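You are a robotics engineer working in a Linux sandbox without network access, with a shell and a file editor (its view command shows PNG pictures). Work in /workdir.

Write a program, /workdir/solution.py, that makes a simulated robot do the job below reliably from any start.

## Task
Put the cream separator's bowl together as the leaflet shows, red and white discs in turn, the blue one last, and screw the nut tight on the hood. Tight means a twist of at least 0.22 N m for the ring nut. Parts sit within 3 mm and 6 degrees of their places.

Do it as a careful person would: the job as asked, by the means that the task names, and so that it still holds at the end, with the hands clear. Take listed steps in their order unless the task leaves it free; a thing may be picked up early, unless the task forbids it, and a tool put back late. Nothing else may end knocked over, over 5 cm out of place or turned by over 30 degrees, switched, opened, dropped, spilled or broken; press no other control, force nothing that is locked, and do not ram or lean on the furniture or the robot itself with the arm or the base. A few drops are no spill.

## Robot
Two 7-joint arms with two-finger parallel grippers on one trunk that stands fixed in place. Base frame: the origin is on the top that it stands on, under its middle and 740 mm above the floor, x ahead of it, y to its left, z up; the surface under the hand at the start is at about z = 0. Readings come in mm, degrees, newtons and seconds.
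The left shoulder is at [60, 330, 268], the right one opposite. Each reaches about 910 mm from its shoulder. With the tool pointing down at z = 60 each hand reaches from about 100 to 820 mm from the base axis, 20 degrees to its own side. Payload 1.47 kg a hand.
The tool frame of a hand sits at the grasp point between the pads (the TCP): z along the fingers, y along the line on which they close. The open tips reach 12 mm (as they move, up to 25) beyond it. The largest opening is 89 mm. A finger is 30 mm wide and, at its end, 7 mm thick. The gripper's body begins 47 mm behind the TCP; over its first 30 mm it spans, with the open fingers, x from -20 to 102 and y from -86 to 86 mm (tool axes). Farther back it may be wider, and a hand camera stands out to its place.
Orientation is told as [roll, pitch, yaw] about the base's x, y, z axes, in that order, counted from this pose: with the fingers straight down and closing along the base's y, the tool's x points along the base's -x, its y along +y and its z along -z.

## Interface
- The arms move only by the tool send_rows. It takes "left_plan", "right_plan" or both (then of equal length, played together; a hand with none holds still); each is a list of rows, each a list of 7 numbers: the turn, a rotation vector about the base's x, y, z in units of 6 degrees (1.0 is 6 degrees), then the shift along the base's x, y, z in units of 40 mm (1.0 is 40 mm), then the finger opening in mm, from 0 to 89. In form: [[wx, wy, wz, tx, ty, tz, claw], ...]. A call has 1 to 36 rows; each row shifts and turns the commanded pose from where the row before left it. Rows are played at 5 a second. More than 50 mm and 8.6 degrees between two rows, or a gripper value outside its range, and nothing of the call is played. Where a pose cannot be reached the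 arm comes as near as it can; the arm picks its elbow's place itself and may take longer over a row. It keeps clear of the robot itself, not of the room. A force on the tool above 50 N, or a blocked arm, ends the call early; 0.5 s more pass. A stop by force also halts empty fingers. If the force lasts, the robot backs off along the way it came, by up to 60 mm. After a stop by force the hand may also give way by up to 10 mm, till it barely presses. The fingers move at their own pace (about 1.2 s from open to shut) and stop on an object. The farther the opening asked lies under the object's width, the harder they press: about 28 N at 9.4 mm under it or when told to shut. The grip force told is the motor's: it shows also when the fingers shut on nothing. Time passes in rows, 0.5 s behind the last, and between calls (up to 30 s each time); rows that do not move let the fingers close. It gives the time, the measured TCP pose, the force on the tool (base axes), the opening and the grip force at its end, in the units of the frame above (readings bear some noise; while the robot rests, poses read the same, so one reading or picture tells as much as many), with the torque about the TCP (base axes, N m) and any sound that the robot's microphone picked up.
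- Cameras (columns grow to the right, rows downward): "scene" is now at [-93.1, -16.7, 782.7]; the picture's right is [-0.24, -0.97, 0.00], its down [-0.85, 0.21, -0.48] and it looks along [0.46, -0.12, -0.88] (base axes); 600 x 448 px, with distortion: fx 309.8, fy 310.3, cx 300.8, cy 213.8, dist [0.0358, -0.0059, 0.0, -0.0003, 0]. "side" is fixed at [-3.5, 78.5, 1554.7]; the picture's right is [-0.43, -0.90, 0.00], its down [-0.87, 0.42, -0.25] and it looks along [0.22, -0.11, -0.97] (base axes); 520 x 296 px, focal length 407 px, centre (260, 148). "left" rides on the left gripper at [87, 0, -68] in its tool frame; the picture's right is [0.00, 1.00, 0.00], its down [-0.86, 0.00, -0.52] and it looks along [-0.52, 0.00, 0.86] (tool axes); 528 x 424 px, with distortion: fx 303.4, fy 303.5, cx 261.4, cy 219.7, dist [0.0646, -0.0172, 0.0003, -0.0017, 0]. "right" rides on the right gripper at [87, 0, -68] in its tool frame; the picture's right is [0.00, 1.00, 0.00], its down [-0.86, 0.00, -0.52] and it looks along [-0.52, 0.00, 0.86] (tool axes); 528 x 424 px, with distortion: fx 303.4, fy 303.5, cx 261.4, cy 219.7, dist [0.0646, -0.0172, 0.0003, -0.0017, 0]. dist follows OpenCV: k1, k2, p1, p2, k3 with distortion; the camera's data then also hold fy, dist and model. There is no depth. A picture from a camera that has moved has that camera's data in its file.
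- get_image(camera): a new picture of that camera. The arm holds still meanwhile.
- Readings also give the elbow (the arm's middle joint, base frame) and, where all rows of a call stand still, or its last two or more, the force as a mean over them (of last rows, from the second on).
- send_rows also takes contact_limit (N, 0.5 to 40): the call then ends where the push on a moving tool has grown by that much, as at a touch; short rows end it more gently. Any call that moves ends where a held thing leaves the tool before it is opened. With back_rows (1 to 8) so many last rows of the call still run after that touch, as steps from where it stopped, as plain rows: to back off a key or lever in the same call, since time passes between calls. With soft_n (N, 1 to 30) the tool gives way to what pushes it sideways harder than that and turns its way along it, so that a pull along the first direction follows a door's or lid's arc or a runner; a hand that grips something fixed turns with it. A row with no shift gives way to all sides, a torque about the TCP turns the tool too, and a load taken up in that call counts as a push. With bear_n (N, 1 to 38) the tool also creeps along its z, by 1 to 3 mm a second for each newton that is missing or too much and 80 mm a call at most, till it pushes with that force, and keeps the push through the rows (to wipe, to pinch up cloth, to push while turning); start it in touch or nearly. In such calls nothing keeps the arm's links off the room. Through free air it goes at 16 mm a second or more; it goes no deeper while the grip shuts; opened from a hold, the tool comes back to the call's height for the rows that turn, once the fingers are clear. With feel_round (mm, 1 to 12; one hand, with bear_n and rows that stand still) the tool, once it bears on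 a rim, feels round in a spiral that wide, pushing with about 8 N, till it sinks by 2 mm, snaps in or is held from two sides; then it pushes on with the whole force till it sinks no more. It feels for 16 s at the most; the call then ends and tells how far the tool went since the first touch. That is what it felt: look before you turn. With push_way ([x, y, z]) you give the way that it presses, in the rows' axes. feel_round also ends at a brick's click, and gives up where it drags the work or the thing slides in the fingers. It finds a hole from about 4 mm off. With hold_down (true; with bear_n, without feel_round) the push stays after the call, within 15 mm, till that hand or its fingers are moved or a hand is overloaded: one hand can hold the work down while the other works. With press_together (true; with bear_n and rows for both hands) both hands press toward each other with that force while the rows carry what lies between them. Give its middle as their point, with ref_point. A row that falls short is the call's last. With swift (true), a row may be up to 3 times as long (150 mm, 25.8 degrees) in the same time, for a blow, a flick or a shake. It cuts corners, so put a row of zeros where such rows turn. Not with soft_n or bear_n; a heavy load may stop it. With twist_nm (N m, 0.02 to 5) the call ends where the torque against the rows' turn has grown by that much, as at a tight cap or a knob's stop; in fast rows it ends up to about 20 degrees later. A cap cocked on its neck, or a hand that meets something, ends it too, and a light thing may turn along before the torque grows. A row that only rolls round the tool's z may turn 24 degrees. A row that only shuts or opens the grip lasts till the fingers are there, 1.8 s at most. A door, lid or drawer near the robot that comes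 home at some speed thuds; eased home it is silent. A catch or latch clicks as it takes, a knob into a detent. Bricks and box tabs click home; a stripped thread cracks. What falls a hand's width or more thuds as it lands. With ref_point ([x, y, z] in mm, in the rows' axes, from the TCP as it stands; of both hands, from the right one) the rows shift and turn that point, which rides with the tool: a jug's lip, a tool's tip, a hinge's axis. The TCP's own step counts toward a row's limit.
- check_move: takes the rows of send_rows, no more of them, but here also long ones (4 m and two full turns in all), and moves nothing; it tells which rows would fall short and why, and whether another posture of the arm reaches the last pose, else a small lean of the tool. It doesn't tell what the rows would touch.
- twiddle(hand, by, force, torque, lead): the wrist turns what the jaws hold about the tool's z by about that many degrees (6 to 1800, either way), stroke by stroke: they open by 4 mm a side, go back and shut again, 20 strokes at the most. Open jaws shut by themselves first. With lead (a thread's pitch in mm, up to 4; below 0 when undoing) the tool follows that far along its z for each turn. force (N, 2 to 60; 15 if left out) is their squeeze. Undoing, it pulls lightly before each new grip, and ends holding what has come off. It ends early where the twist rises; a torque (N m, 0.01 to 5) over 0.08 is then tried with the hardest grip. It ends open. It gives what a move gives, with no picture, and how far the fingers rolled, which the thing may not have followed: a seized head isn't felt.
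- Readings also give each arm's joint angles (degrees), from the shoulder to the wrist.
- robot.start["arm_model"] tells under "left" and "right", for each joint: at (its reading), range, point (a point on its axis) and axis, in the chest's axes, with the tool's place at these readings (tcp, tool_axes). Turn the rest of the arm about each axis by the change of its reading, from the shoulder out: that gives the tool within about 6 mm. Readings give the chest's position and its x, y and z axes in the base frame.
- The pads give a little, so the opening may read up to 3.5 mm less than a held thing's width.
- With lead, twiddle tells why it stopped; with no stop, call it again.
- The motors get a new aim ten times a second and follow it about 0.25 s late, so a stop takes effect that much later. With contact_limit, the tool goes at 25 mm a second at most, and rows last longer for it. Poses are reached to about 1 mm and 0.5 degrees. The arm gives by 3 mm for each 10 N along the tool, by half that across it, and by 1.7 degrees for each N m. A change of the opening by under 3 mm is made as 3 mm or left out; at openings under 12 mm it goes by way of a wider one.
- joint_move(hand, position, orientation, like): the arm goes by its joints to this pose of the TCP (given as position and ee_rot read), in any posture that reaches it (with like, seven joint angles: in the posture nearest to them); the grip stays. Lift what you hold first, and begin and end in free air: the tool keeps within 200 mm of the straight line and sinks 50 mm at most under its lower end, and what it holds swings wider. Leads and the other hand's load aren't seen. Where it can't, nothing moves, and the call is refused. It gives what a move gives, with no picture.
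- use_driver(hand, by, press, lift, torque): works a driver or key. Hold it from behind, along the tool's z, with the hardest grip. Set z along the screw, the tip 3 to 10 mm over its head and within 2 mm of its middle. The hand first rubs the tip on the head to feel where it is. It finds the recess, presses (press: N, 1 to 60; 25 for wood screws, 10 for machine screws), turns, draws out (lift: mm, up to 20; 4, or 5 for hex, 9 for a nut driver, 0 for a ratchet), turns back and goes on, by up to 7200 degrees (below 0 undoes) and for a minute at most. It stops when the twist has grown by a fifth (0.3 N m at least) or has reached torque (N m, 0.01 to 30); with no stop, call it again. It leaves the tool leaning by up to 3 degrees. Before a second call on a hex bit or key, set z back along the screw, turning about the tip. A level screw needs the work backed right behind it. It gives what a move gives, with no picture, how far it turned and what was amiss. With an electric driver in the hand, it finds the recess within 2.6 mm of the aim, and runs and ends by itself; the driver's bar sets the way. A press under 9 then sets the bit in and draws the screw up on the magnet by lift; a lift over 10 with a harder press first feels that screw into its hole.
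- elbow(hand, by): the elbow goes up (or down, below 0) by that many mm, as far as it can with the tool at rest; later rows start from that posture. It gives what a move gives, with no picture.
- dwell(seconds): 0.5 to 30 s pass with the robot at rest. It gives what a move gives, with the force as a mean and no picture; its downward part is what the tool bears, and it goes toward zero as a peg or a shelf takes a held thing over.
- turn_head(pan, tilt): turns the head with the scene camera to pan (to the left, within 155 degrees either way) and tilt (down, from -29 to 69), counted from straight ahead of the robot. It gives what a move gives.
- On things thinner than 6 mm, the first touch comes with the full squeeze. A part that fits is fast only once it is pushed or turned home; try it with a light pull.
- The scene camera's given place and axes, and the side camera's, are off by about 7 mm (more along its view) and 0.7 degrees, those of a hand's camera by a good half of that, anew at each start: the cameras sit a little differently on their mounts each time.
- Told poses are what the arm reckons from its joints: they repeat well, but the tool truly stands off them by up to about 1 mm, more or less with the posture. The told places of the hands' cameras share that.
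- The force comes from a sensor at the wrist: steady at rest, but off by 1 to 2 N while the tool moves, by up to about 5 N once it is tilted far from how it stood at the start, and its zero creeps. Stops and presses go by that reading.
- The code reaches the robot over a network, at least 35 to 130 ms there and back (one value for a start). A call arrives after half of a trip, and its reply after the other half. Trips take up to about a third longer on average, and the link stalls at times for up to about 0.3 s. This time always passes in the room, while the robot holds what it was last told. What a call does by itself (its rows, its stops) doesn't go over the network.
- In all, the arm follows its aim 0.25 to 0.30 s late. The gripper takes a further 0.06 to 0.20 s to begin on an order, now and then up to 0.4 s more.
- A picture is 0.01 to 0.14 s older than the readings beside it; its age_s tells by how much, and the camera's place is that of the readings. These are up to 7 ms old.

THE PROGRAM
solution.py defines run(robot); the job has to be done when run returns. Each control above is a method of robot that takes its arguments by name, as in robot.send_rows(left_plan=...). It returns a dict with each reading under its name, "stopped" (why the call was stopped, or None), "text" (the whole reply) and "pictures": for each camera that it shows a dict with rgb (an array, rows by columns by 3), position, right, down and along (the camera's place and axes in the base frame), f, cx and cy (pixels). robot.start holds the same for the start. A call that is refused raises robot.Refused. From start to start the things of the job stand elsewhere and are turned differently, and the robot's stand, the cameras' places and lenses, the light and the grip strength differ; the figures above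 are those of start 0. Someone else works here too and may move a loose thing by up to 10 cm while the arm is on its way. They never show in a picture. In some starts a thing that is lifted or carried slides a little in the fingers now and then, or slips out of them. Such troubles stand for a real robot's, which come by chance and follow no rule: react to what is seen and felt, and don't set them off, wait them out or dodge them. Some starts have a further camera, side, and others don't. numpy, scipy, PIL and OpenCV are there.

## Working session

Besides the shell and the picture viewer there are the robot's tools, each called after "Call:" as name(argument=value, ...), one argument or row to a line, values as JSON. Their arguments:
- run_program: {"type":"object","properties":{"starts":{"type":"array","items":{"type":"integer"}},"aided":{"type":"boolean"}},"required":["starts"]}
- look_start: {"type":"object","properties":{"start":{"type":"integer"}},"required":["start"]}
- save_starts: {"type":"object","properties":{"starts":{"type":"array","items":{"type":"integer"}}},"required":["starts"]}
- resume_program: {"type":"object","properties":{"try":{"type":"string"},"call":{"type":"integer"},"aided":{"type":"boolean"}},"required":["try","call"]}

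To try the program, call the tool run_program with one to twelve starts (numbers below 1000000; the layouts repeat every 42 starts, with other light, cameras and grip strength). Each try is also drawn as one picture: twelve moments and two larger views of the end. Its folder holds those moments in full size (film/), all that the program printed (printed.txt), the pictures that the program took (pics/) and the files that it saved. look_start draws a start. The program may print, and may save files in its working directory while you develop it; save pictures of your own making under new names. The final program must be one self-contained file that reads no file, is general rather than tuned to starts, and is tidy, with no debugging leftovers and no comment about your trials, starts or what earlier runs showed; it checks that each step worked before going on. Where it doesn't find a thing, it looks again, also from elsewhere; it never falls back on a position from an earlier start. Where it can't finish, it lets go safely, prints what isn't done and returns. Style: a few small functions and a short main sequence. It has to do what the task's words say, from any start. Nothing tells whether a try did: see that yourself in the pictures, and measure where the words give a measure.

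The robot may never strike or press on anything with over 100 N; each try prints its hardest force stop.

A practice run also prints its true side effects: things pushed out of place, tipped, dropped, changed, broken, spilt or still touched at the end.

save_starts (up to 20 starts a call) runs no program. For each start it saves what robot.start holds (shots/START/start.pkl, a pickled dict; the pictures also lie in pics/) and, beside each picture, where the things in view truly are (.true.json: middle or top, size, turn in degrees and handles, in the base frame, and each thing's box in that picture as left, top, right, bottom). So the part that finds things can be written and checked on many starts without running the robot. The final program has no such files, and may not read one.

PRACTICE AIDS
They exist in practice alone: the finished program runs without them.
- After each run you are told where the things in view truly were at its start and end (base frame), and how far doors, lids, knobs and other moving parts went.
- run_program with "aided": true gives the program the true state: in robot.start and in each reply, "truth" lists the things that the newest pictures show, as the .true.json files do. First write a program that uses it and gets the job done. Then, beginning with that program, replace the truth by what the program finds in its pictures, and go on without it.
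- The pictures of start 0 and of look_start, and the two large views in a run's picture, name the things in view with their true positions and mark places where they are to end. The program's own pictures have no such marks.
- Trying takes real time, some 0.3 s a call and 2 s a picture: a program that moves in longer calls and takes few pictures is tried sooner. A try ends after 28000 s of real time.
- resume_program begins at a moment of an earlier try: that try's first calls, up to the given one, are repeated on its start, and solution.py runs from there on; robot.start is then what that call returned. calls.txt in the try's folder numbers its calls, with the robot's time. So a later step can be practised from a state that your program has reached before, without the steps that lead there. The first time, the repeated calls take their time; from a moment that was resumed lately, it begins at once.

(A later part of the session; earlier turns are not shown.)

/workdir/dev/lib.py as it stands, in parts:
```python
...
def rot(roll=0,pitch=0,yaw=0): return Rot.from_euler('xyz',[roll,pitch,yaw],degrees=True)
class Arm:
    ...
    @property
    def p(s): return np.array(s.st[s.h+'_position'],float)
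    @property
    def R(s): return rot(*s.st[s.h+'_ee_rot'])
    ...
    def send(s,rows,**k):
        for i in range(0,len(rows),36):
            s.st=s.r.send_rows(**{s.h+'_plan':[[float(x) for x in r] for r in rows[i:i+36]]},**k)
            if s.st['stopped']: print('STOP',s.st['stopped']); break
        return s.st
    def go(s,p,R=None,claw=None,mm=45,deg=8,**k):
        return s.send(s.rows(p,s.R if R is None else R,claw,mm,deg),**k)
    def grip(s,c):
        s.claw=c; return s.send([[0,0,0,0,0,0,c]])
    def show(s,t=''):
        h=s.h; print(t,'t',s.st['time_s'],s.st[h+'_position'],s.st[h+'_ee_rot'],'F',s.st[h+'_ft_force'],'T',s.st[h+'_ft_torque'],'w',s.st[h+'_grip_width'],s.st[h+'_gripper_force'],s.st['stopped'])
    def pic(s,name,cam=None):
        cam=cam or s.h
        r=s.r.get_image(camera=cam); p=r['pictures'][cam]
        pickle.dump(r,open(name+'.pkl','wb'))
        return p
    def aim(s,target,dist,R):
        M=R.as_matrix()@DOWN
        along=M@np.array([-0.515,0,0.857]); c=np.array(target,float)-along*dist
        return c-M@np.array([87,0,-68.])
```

```bash
cd /workdir; ls runs/003_start0 runs/003_start0/pics; head -20 runs/003_start0/calls.txt; cat > dev/mont.py <<'E'
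import sys,pickle,numpy as np,cv2
from PIL import Image
def load(f):
    if f.endswith('.pkl'):
        r=pickle.load(open(f,'rb'))
        if 'pictures' in r: r=list(r['pictures'].values())[0]
        return r['rgb']
    return np.array(Image.open(f).convert('RGB'))
def mont(ims,cols,out='/workdir/dev/m.png',scale=1):
    ims=[cv2.resize(i,None,fx=scale,fy=scale,interpolation=cv2.INTER_CUBIC if scale>1 else cv2.INTER_AREA) for i in ims]
    h=max(i.shape[0] for i in ims); w=max(i.shape[1] for i in ims)
    rows=(len(ims)+cols-1)//cols
    W=np.zeros((rows*h,cols*w,3),np.uint8)
    for k,i in enumerate(ims): W[k//cols*h:k//cols*h+i.shape[0],k%cols*w:k%cols*w+i.shape[1]]=i
    Image.fromarray(W).save(out)
if __name__=='__main__':
    mont([load(f) for f in sys.argv[4:]],int(sys.argv[2]),sys.argv[1],float(sys.argv[3]))
E
cd runs/003_start0; python3 ../../dev/mont.py ../../dev/m.png 1 3 leaf0.pkl; python3 ../../dev/mont.py ../../dev/m2.png 3 1.25 leaf[123].pkl leaf6.pkl leaf5.pkl leaf4.pkl;  python3 ../../dev/mont.py ../../dev/m3.png 3 1.25 base.pkl carrier.pkl hood.pkl red2.pkl white.pkl ring.pkl
```

```text
runs/003_start0:
base.pkl
calls.txt
carrier.pkl
film
film.png
hood.pkl
leaf0.pkl
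leaf1.pkl
leaf2.pkl
leaf3.pkl
leaf4.pkl
leaf5.pkl
leaf6.pkl
pics
printed.txt
red.pkl
red2.pkl
ring.pkl
solution.py
white.pkl

runs/003_start0/pics:
000_left.json
000_left.png
000_right.json
000_right.png
000_scene.json
000_scene.png
000_side.json
000_side.png
003_right.json
003_right.png
006_right.json
006_right.png
008_right.json
008_right.png
010_right.json
010_right.png
012_right.json
012_right.png
015_right.json
015_right.png
017_right.json
017_right.png
023_right.json
023_right.png
027_right.json
027_right.png
032_right.json
032_right.png
037_right.json
037_right.png
042_right.json
042_right.png
047_right.json
047_right.png
052_right.json
052_right.png
1 2.2 s send_rows
2 3.9 s send_rows
3 4.0 s get_image
4 5.8 s send_rows
5 5.9 s get_image
6 7.2 s send_rows
7 7.3 s get_image
8 8.5 s send_rows
9 8.7 s get_image
10 10.1 s send_rows
11 10.2 s get_image
12 11.4 s send_rows
13 11.6 s get_image
14 12.8 s send_rows
15 12.9 s get_image
16 14.8 s send_rows
17 15.6 s send_rows
18 17.1 s send_rows
19 18.0 s send_rows
20 18.1 s get_image
```

View /workdir/dev/m2.png

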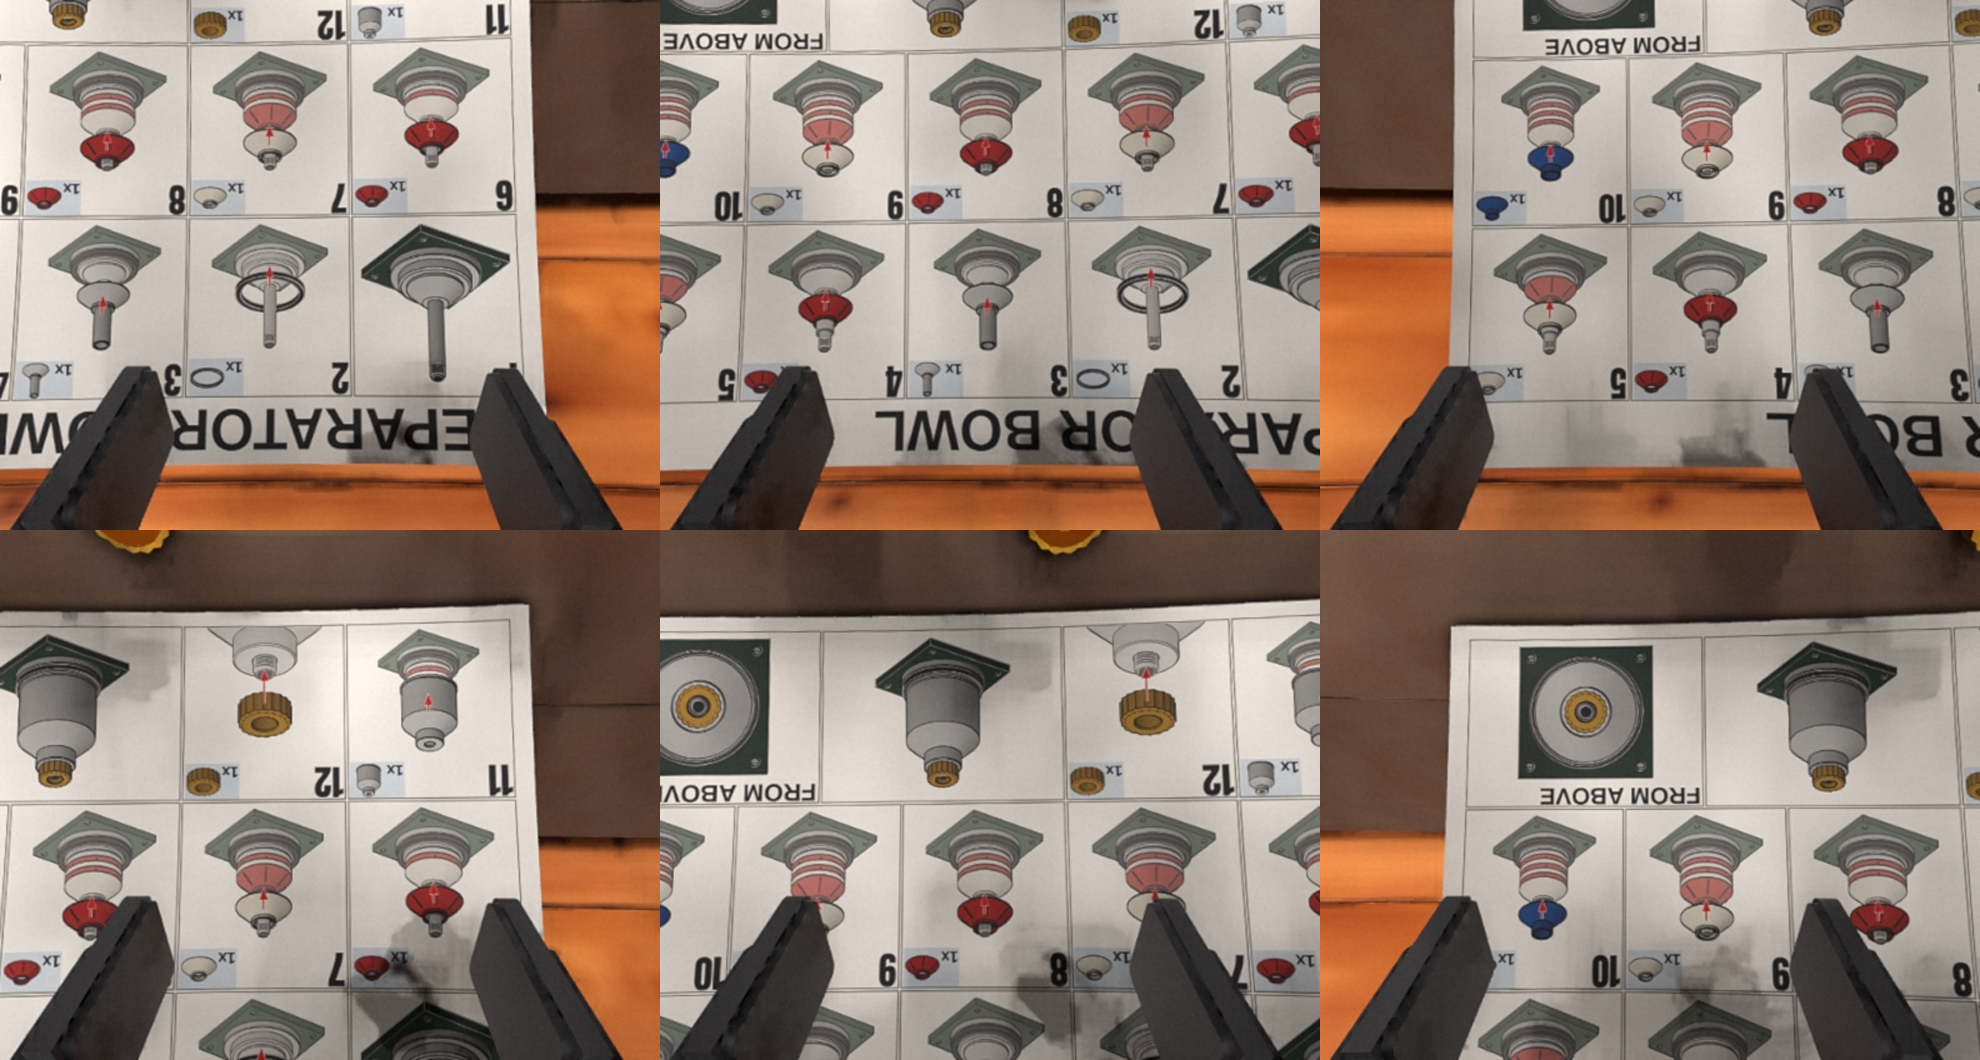

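View /workdir/dev/m3.png

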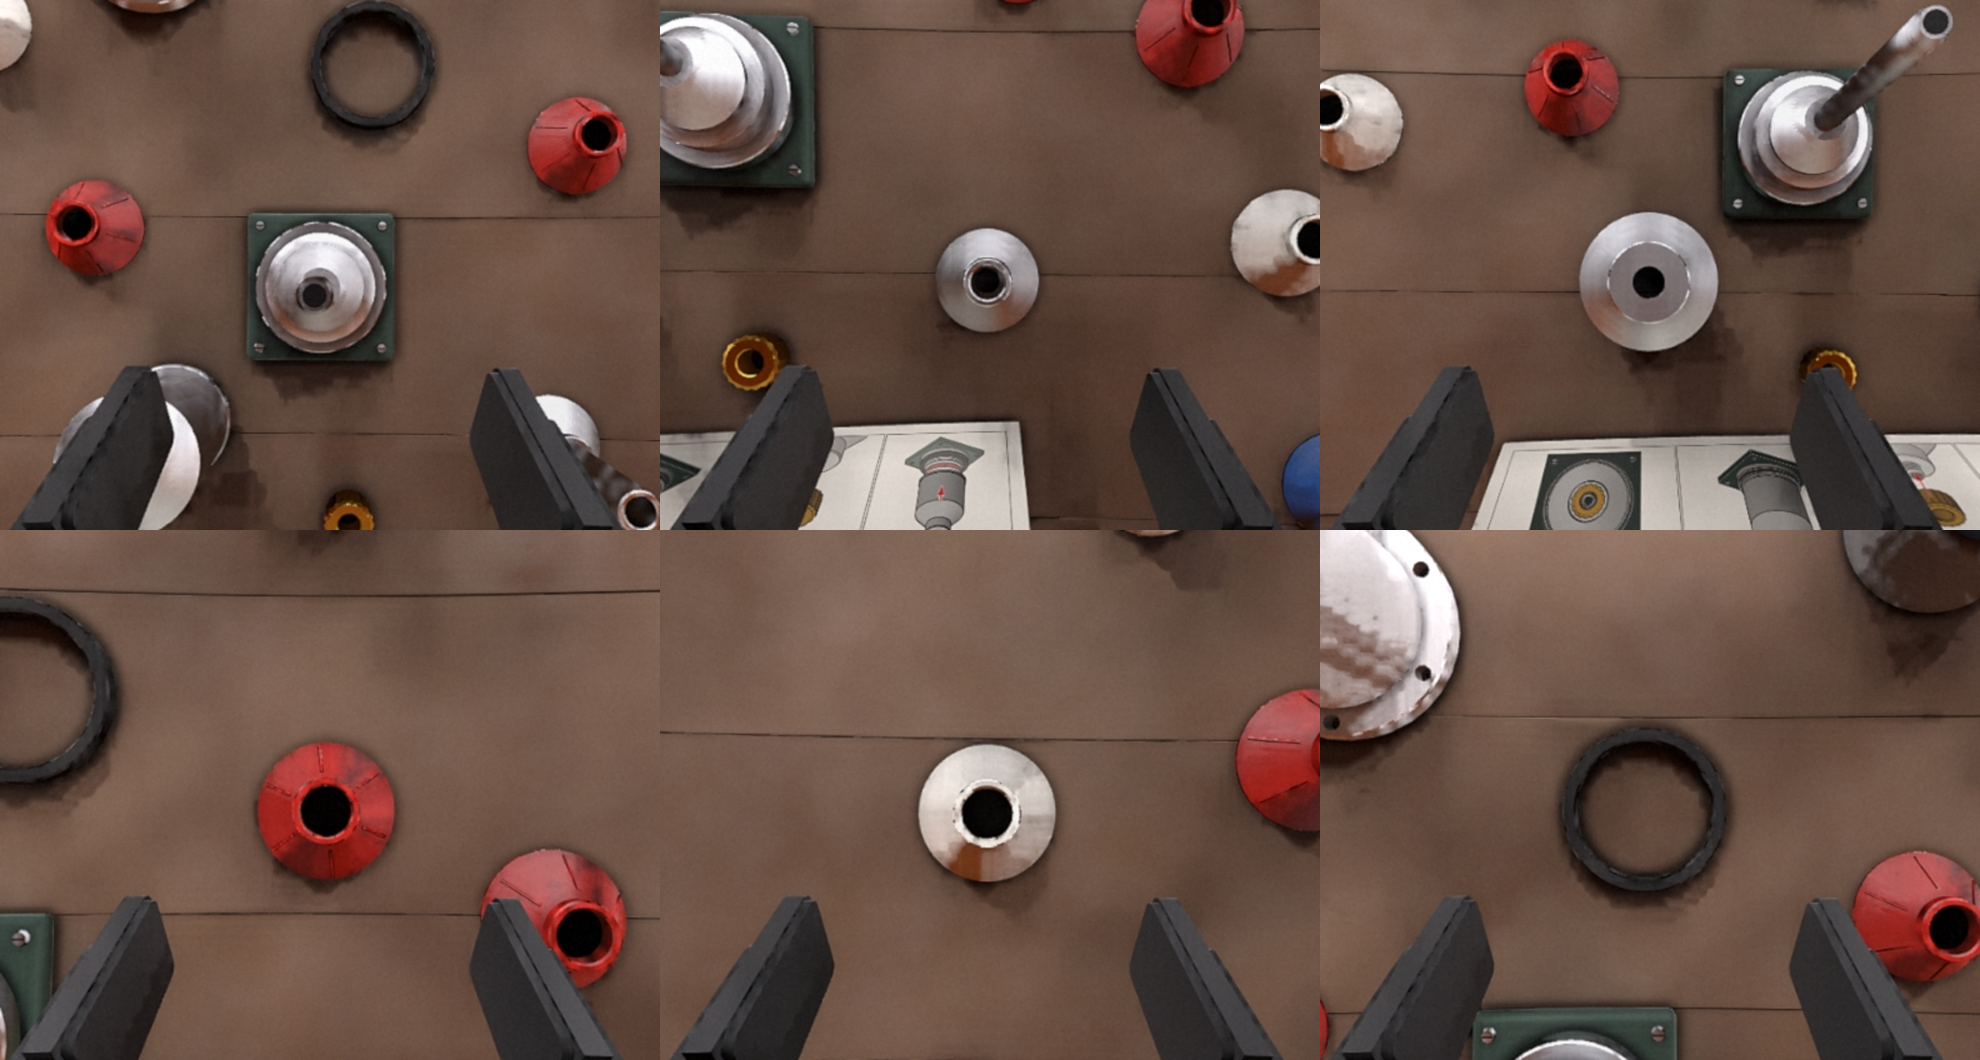

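```bash
cd /workdir; cat > dev/e2.py <<'E'
def run(robot):
    L=Arm(robot,'left'); R=Arm(robot,'right')
    L.go([300,350,350],rot())
    R.go([380,-130,280],rot())
    # left camera looks at the right gripper from its side
    Q=rot(0,-59,-90)
    L.go(L.aim([350,-130,340],300,Q),Q); L.show('grip side'); L.pic('g_side_open')
    R.grip(32); L.pic('g_side_32')
    L.go(L.aim([380,-130,285],190,Q),Q); L.pic('g_tip_32')
    L.go(L.aim([380,-130,340],330,Q),Q)
    R.go([380,-130,280],rot(0,0,-90)); R.show(); L.pic('g_front_32')
    R.pic('own_32')
    R.grip(8); L.pic('g_front_8'); R.pic('own_8')
    R.grip(55); L.pic('g_front_55')
    R.grip(89); L.pic('g_front_89')
    L.go([300,350,350],rot())
    # side views
    def view(A,n,t,d,Q):
        p=A.aim(t,d,Q)
        A.go([*A.p[:2],max(A.p[2],260)]); A.go([*p[:2],max(p[2],260)],Q); A.go(p,Q); A.show(n); A.pic(n)
    view(L,'s_white',(421,179,15),170,rot(0,-30,-60))
    view(L,'s_blue',(585,213,15),170,rot(0,-30,-45))
    view(L,'s_red',(278,112,15),170,rot(0,-30,-80))
    R.go([300,-450,350],rot())
    view(L,'s_carrier',(448,-25,45),170,rot(0,-40,-80))
    view(L,'s_base',(336,-199,75),220,rot(0,-52,-90))
    view(L,'s_base2',(336,-199,35),180,rot(0,-40,-90))
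    view(L,'s_base3',(336,-199,140),150,rot(0,-50,-90))
    L.go([*L.p[:2],300]); L.go([300,350,350],rot())
    view(R,'s_hood',(434,-313,55),190,rot(0,-45,45))
    view(R,'s_ring',(162,-162,5),190,rot(0,-10,90))
E
cat dev/lib.py dev/e2.py > solution.py
```

```text
(no output)
```

Call:
run_program(
  starts=[0],
  aided=true,
)

```text
start 0: the program ran to its end; ended at 65 s after 59 calls; force stops 0; side effects: none; picture: runs/004_start0/film.png
truly, at the start (base frame, mm): sealing ring middle [162.0, -162.0, 4.0], turned -108.0 degrees; disc carrier middle [448.0, -25.0, 42.0], turned -82.0 degrees; ribbed disc middle [222.0, -6.0, 13.0], turned -114.0 degrees; smooth disc middle [135.0, -455.0, 13.0], turned 30.0 degrees; ribbed disc middle [286.0, -374.0, 13.0], turned 72.0 degrees; smooth disc middle [421.0, 179.0, 13.0], turned 148.0 degrees; ribbed disc middle [278.0, 112.0, 13.0], turned -128.0 degrees; smooth disc middle [315.0, -539.0, 13.0], turned -64.0 degrees; cream disc middle [585.0, 213.0, 18.0], turned -146.0 degrees; bowl hood middle [434.0, -313.0, 52.0], turned 82.0 degrees; ring nut middle [503.0, -178.0, 8.0], turned 122.0 degrees; separator leaflet middle [648.0, -210.0, 133.0], turned -88.0 degrees
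truly, at the end (base frame, mm): sealing ring middle [162.0, -162.0, 4.0], turned -108.0 degrees; disc carrier middle [448.0, -25.0, 42.0], turned -82.0 degrees; ribbed disc middle [222.0, -6.0, 13.0], turned -114.0 degrees; smooth disc middle [135.0, -455.0, 13.0], turned 30.0 degrees; ribbed disc middle [286.0, -374.0, 13.0], turned 72.0 degrees; smooth disc middle [421.0, 179.0, 13.0], turned 148.0 degrees; ribbed disc middle [278.0, 112.0, 13.0], turned -128.0 degrees; smooth disc middle [315.0, -539.0, 13.0], turned -64.0 degrees; cream disc middle [585.0, 213.0, 18.0], turned -146.0 degrees; bowl hood middle [434.0, -313.0, 52.0], turned 82.0 degrees; ring nut middle [503.0, -178.0, 8.0], turned 122.0 degrees; separator leaflet middle [648.0, -210.0, 133.0], turned -88.0 degrees
grip side t 7.2 [347.2, 81.1, 378.6] [-4.8, -56.1, -80.9] F [-0.5, -1.1, -0.8] T [-0.02, -0.09, 0.04] w 88.7 0.1 None
 t 14.4 [380.3, -130.0, 279.9] [-0.1, 0.1, -90.1] F [-0.2, 0.0, -0.1] T [0.0, -0.03, 0.0] w 31.9 0.1 None
s_white t 27.1 [401.3, 211.3, 182.1] [-0.3, -30.0, -59.7] F [-0.3, -0.7, 0.0] T [0.09, -0.06, 0.01] w 88.7 0.0 None
s_blue t 31.4 [556.5, 240.5, 82.4] [0.0, -30.1, -45.0] F [-0.1, -0.5, -0.1] T [0.08, -0.03, 0.01] w 88.7 0.0 None
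s_red t 36.3 [271.5, 149.8, 213.1] [-0.2, -29.9, -79.6] F [-0.4, -0.5, -0.4] T [0.03, -0.08, 0.02] w 88.7 0.0 None
s_carrier t 42.9 [414.4, 40.4, 251.7] [-0.2, -38.2, -79.2] F [-0.1, -0.8, -1.0] T [-0.01, -0.05, 0.01] w 88.7 0.0 None
s_base t 46.8 [336.8, -87.0, 128.0] [0.1, -52.3, -90.1] F [-0.3, -1.2, -1.0] T [0.01, -0.07, 0.01] w 88.7 0.1 None
s_base2 t 50.9 [335.4, -138.7, 96.6] [0.3, -40.1, -90.2] F [0.0, -0.7, -0.8] T [-0.01, -0.04, -0.02] w 88.7 0.1 None
s_base3 t 54.4 [335.1, -158.6, 185.5] [-0.2, -50.0, -89.9] F [0.0, -1.3, -0.8] T [0.03, -0.03, -0.03] w 88.7 0.0 None
s_hood t 62.7 [365.1, -382.2, 277.3] [3.8, -35.5, 33.5] F [-0.2, 0.0, -0.1] T [0.02, -0.03, 0.0] w 88.3 0.1 None
s_ring t 65.3 [342.6, -356.0, 272.5] [2.2, -32.3, 40.2] F [0.1, -0.3, -0.2] T [0.05, 0.0, 0.02] w 88.3 0.0 None
```

```bash
cd /workdir/runs/004_start0; python3 ../../dev/mont.py ../../dev/m.png 3 1.25 g_side_open.pkl g_side_32.pkl g_tip_32.pkl g_front_32.pkl g_front_8.pkl g_front_89.pkl own_32.pkl own_8.pkl; python3 ../../dev/mont.py ../../dev/m2.png 3 1.25 s_*.pkl; python3 -c "
import pickle
for n in ['s_white','s_red','s_hood','s_ring','g_side_open']:
    print(n,pickle.load(open(n+'.pkl','rb'))['text'][:900])
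"
```

```text
s_white taken
s_red taken
s_hood taken
s_ring taken
g_side_open taken
```

View /workdir/dev/m.png

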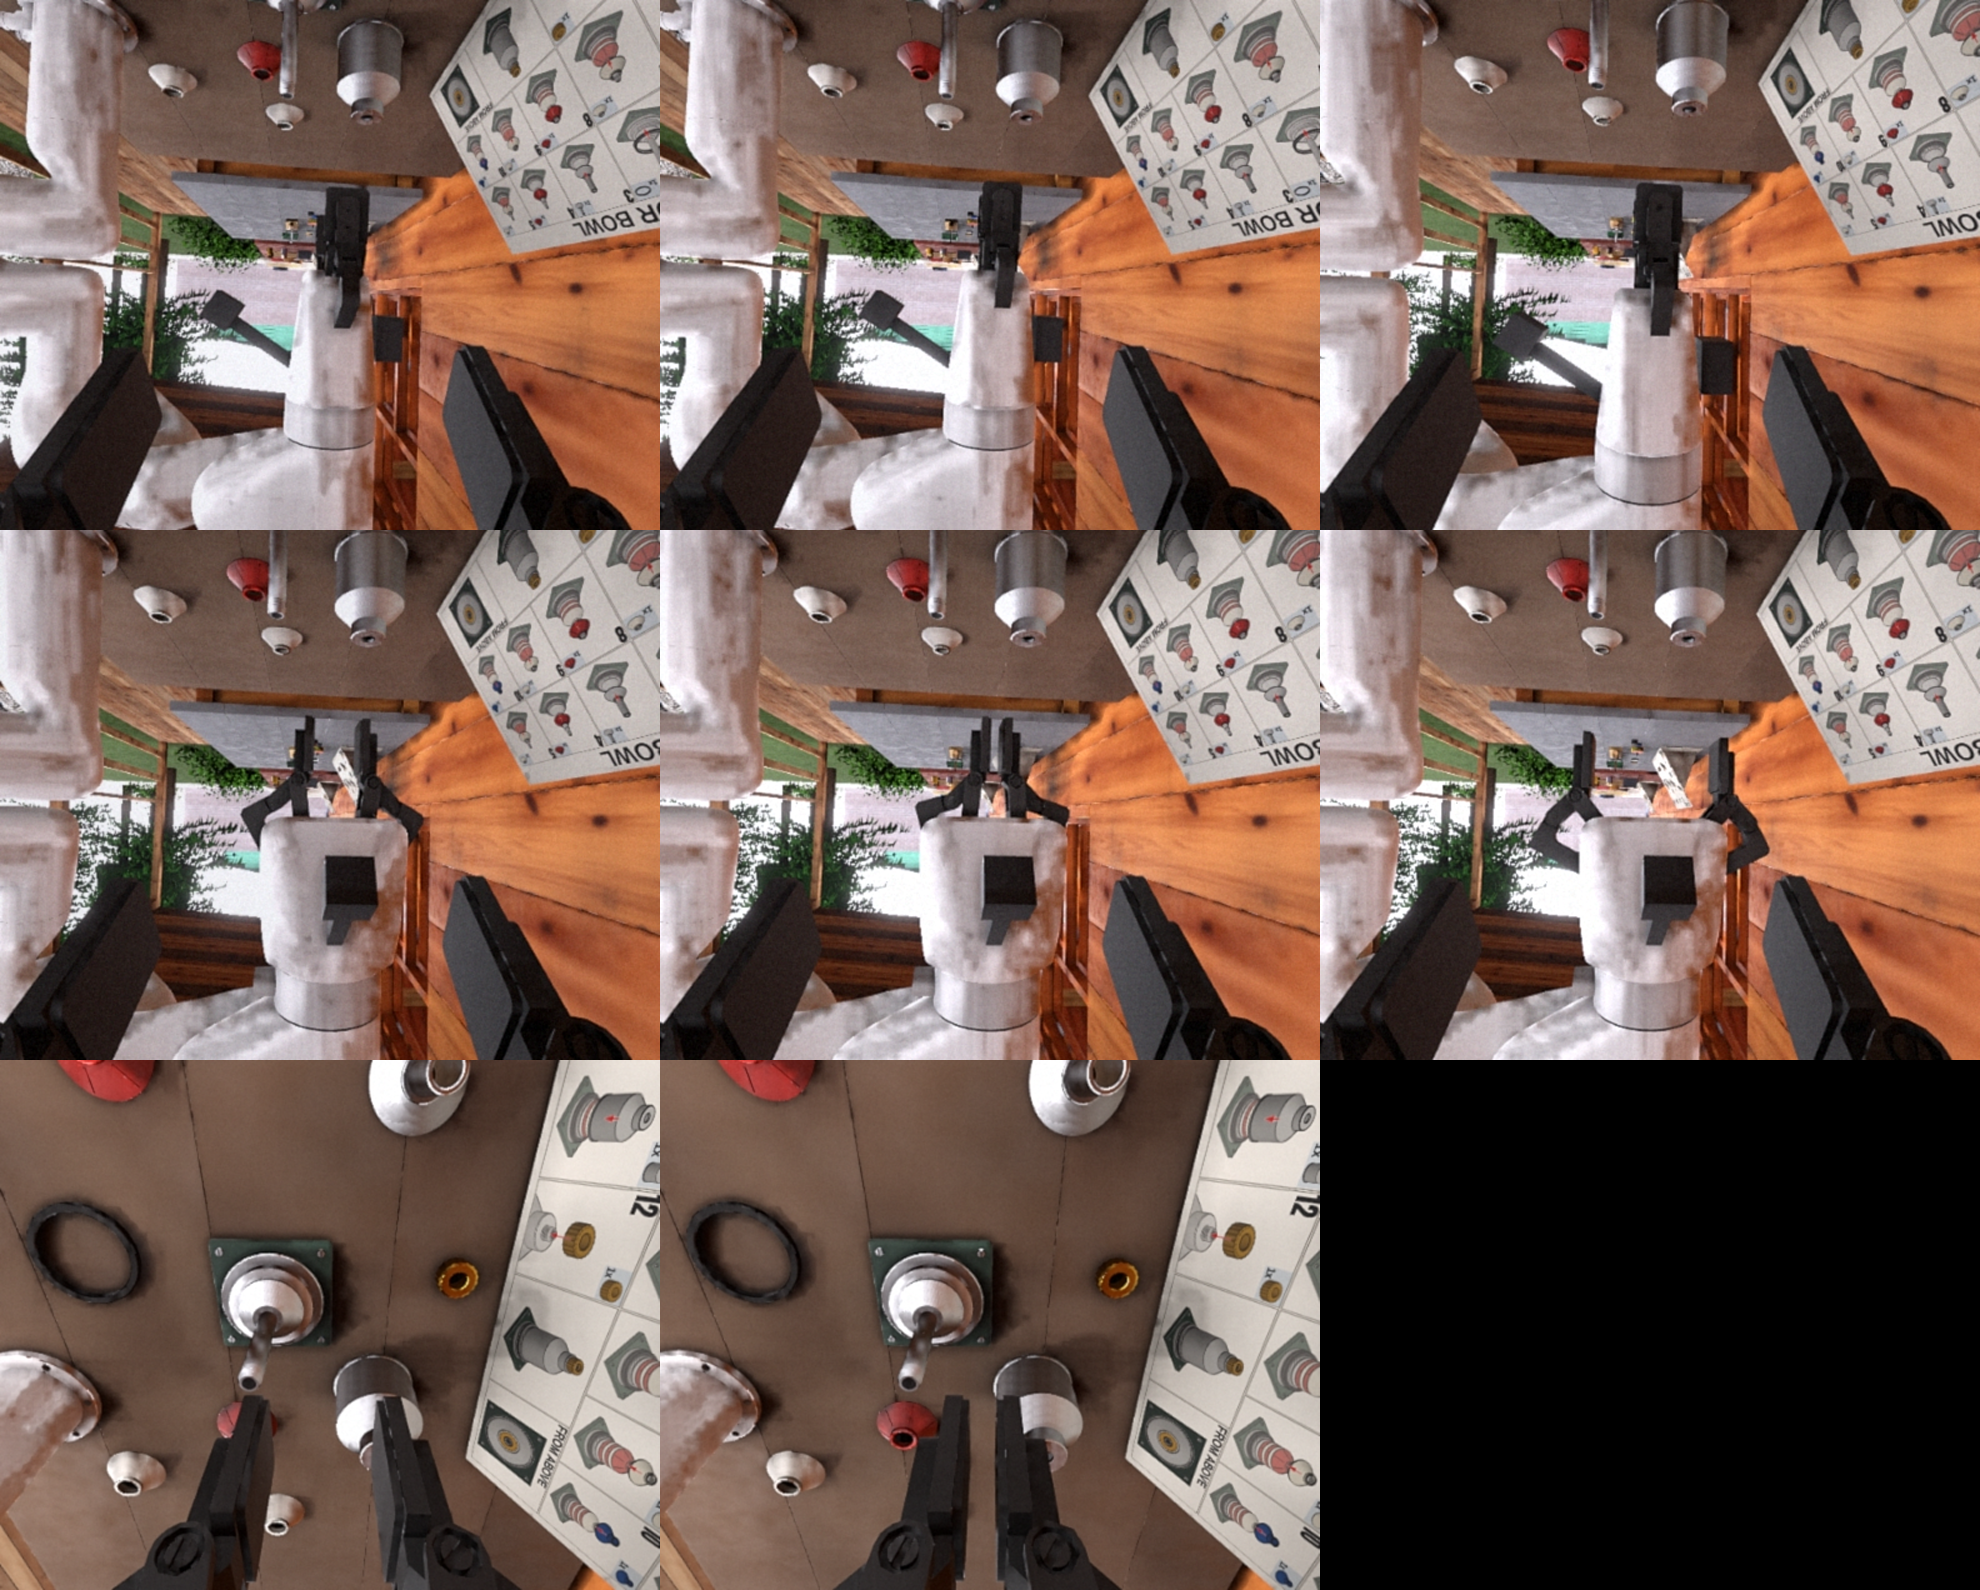

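View /workdir/dev/m2.png

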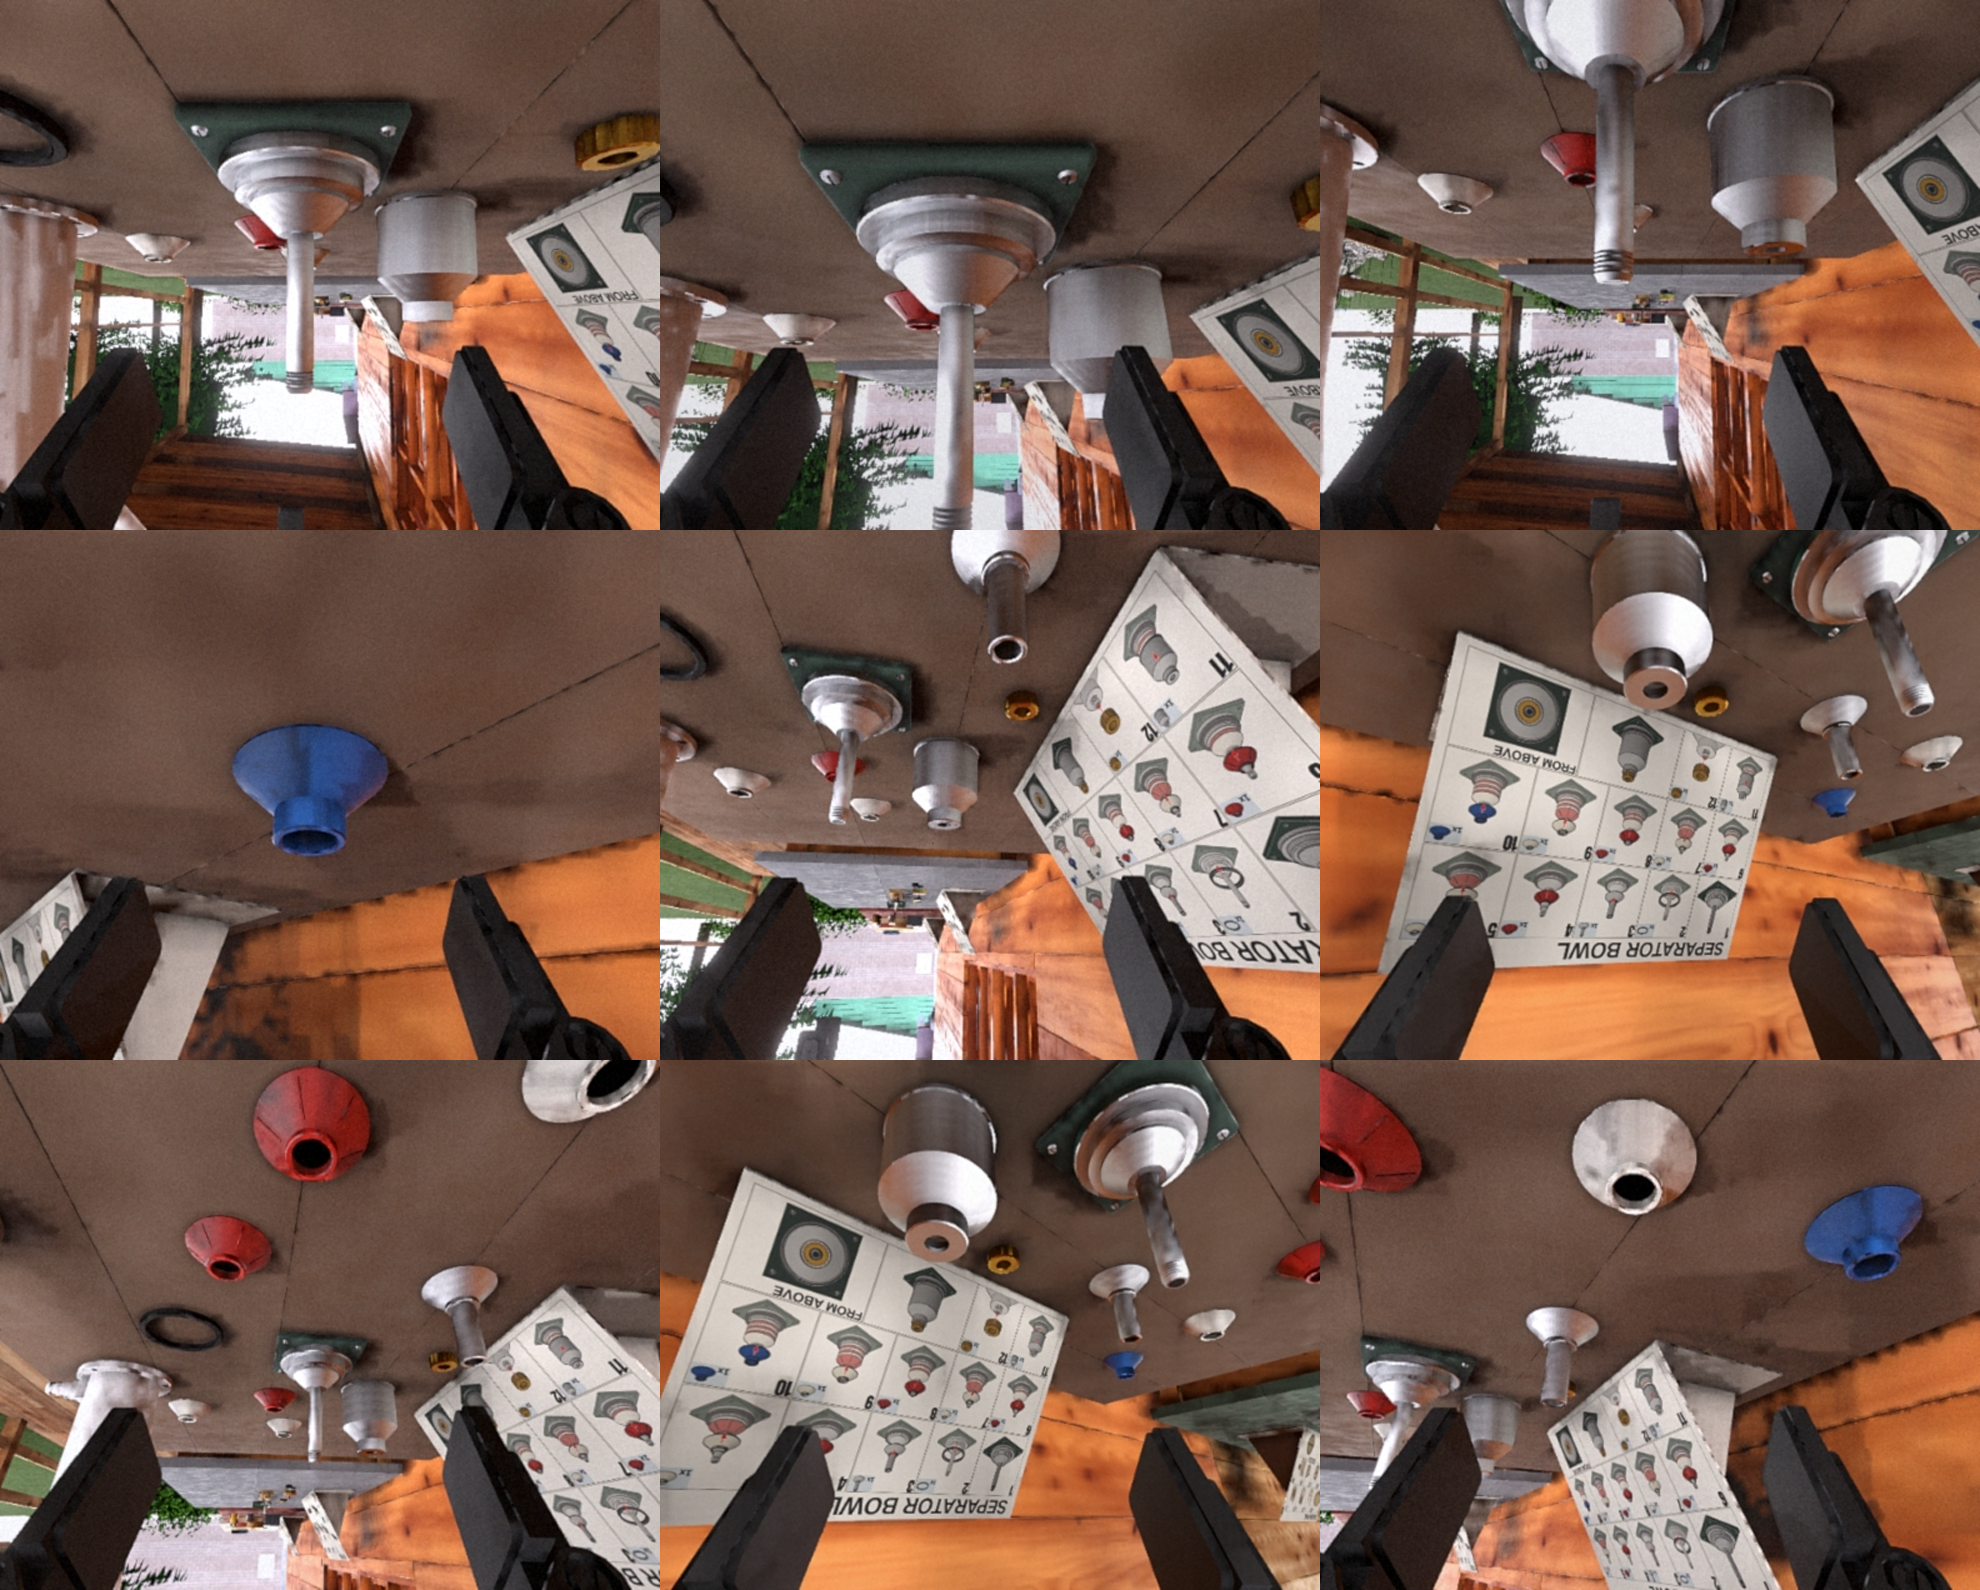

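```bash
cd /workdir; cat > dev/geo.py <<'E'
import numpy as np,cv2,pickle,json
from PIL import Image
def loadpic(f):
    if f.endswith('.pkl'):
        r=pickle.load(open(f,'rb'))
        return list(r['pictures'].values())[0] if 'pictures' in r else r
    p=json.load(open(f[:-4]+'.json')); p={k:(np.array(v) if isinstance(v,list) else v) for k,v in p.items()}
    p['rgb']=np.array(Image.open(f).convert('RGB')); return p
def project(p,X):
    X=np.asarray(X,float); d=X-p['position']; z=d@p['along']; x=d@p['right']/z; y=d@p['down']/z
    k1,k2,p1,p2,k3=p.get('dist',np.zeros(5)); r2=x*x+y*y; g=1+k1*r2+k2*r2**2+k3*r2**3
    u=x*g+2*p1*x*y+p2*(r2+2*x*x); v=y*g+p1*(r2+2*y*y)+2*p2*x*y
    return np.stack([u*p['f']+p['cx'],v*p.get('fy',p['f'])+p['cy']],-1)
def rect(p,O,U,V,ur,vr,s=5,grid=10):
    u=np.arange(ur[0],ur[1],1/s); v=np.arange(vr[1],vr[0],-1/s)
    X=np.array(O,float)+u[None,:,None]*np.array(U,float)+v[:,None,None]*np.array(V,float)
    m=project(p,X).astype(np.float32); im=cv2.remap(p['rgb'],m[...,0],m[...,1],cv2.INTER_CUBIC)
    im=(255*(im/255.)**0.7).astype(np.uint8); o=im.copy()
    for a in range(int(np.ceil(ur[0]/grid))*grid,ur[1],grid):
        x=int((a-ur[0])*s); cv2.line(o,(x,0),(x,im.shape[0]),(0,255,255),1)
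    for a in range(int(np.ceil(vr[0]/grid))*grid,vr[1],grid):
        y=int((vr[1]-a)*s); cv2.line(o,(0,y),(im.shape[1],y),(0,255,255),1)
    im=cv2.addWeighted(im,.75,o,.25,0)
    for a in range(int(np.ceil(ur[0]/grid))*grid,ur[1],grid): cv2.putText(im,str(a),(int((a-ur[0])*s),12),0,.4,(255,255,0),1)
    for a in range(int(np.ceil(vr[0]/grid))*grid,vr[1],grid): cv2.putText(im,str(a),(0,int((vr[1]-a)*s)),0,.4,(255,255,0),1)
    return im
def side(p,c,ur,vr,s=5):
    d=np.array([*c,0])-p['position']; d[2]=0; d/=np.linalg.norm(d)
    return rect(p,[*c,0],[d[1],-d[0],0],[0,0,1],ur,vr,s)
E
cd dev; python3 -c "
from geo import *; from mont import mont
D='../runs/004_start0/'
a=rect(loadpic(D+'g_tip_32.pkl'),[380,-130,280],[-1,0,0],[0,0,1],(-60,130),(-40,180),4.5)
b=side(loadpic(D+'s_base.pkl'),[335,-199],(-70,70),(-30,190),4.5)
mont([a,b],2)
"
```

```text
(no output)
```

View /workdir/dev/m.png

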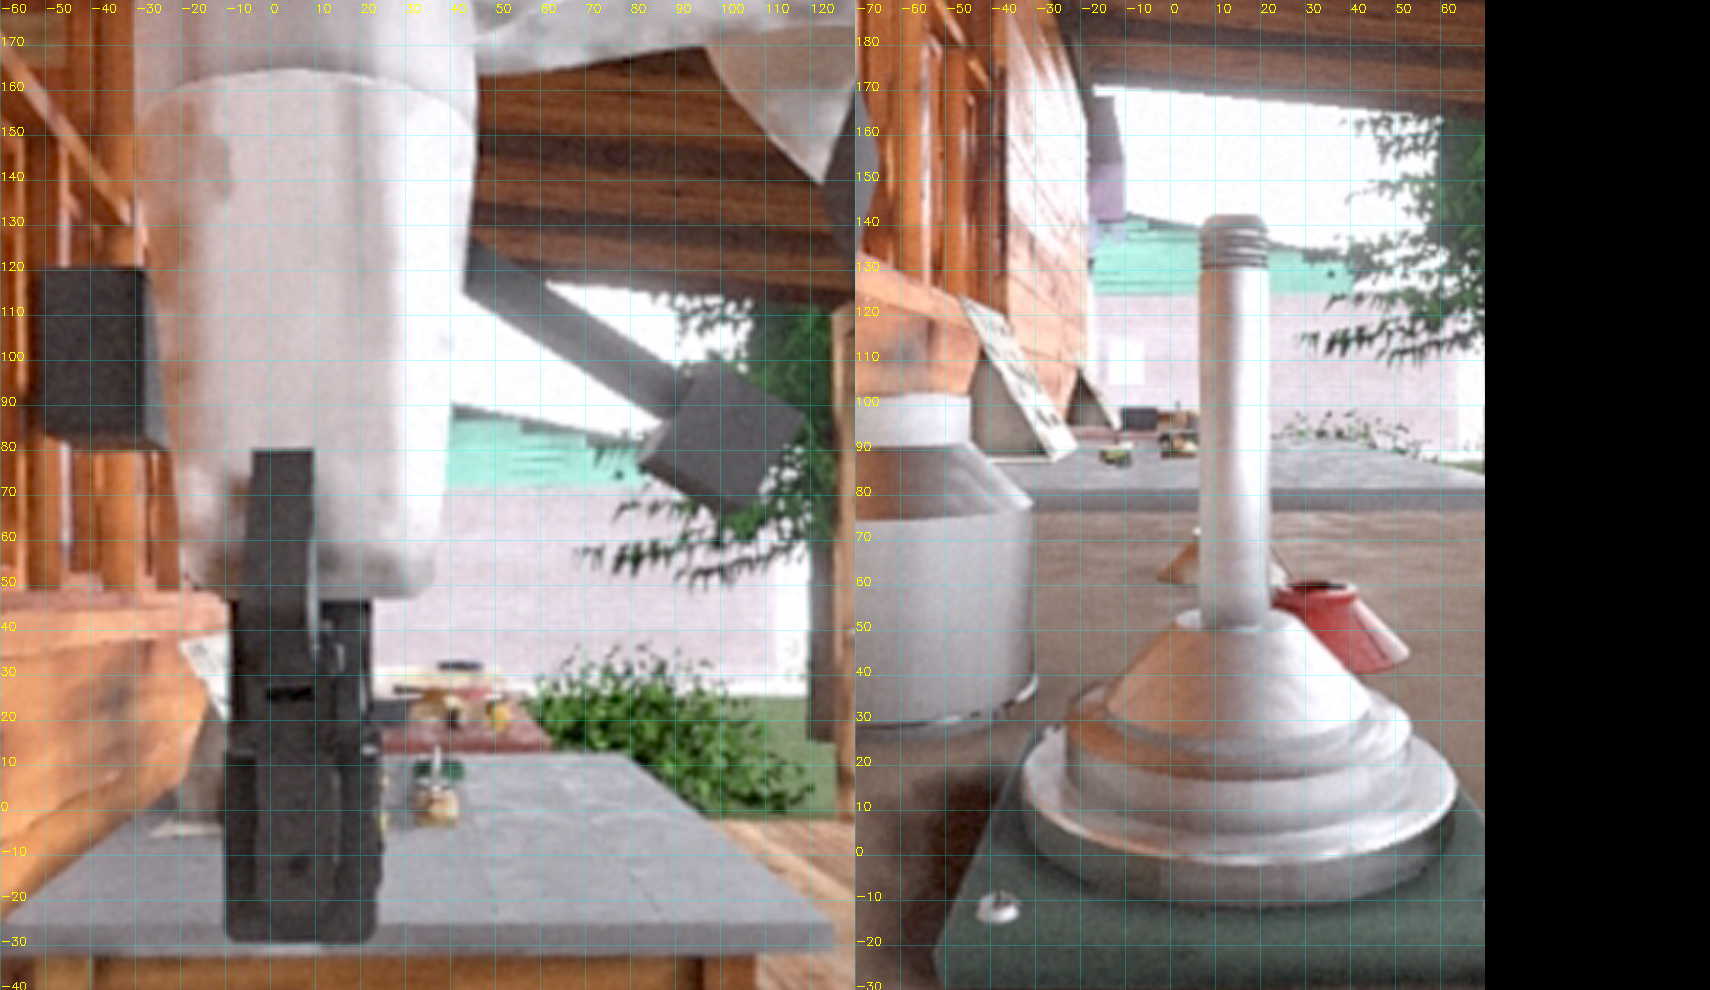

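```bash
cd /workdir; cat >> dev/lib.py <<'E'
    def polar(s,p,rel,tilt=0,claw=None,mm=45,**k):
        if claw is not None: s.claw=claw
        S=np.array([60,330 if s.h=='left' else -330.])
        def pol(q): d=np.array(q[:2])-S; return np.array([np.hypot(*d),np.degrees(np.arctan2(d[1],d[0])),q[2]])
        e=s.st[s.h+'_ee_rot']; a=pol(s.p); b=pol(p)
        a=np.r_[a,(e[2]-a[1])%360,e[1],e[0]]; b=np.r_[b,rel,tilt,0]
        def pose(c): return np.array([S[0]+c[0]*np.cos(np.radians(c[1])),S[1]+c[0]*np.sin(np.radians(c[1])),c[2]]),rot(c[5],c[4],c[1]+c[3])
        for n in range(1,200):
            P=[pose(a+(b-a)*i/n) for i in range(n+1)]
            rows=[[*((B[1]*A[1].inv()).as_rotvec(degrees=True)/6),*((B[0]-A[0])/40),s.claw] for A,B in zip(P,P[1:])]
            r=np.array(rows)
            if np.linalg.norm(r[:,:3],axis=1).max()*6<8.3 and np.linalg.norm(r[:,3:6],axis=1).max()*40<mm: break
        return s.send(rows,**k)
E
cat > dev/e3.py <<'E'
def run(robot):
    L=Arm(robot,'left'); R=Arm(robot,'right')
    L.polar([300,600,300],90)
    R.polar([286,-374,150],180); R.show(); print(R.st['text'])
    for tgt in [(135,-455,48),(186,-395,48),(99,-178,30),(140,-230,30),(209,-299,48),(240,-330,48),(260,-330,48),(781,-446,48),(760,-400,48),(828,-452,48),(44,-167,48),(68,-154,48),(102,-76,48),(106,-92,48)]:
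        d=np.array(tgt)-R.p; az=np.degrees(np.arctan2(tgt[1]+330,tgt[0]-60))+11
        r=robot.check_move(right_plan=[[0,0,az/6,d[0]/40,d[1]/40,0,50],[0,0,0,0,0,d[2]/40,50]])
        print(tgt,{k:v for k,v in r.items() if k not in('truth','pictures')})
    R.go([286,-374,80],claw=50); R.pic('pre')
    R.go([286,-374,46.5]); R.show('down'); R.pic('down')
    R.grip(36); R.show()
    R.grip(22); R.show('grip'); R.pic('grip')
    R.go([286,-374,120]); R.show('up'); R.pic('up')
    print([t for t in robot.get_image(camera='right')['truth'] if 'ribbed' in t['name']])
    R.go([286,-374,60]); R.go([286,-374,40],contact_limit=3); R.show('touch'); print(R.st['text'])
    R.grip(50); R.go([286,-374,120]); R.show()
E
cat dev/lib.py dev/e3.py > solution.py
```

```text
(no output)
```

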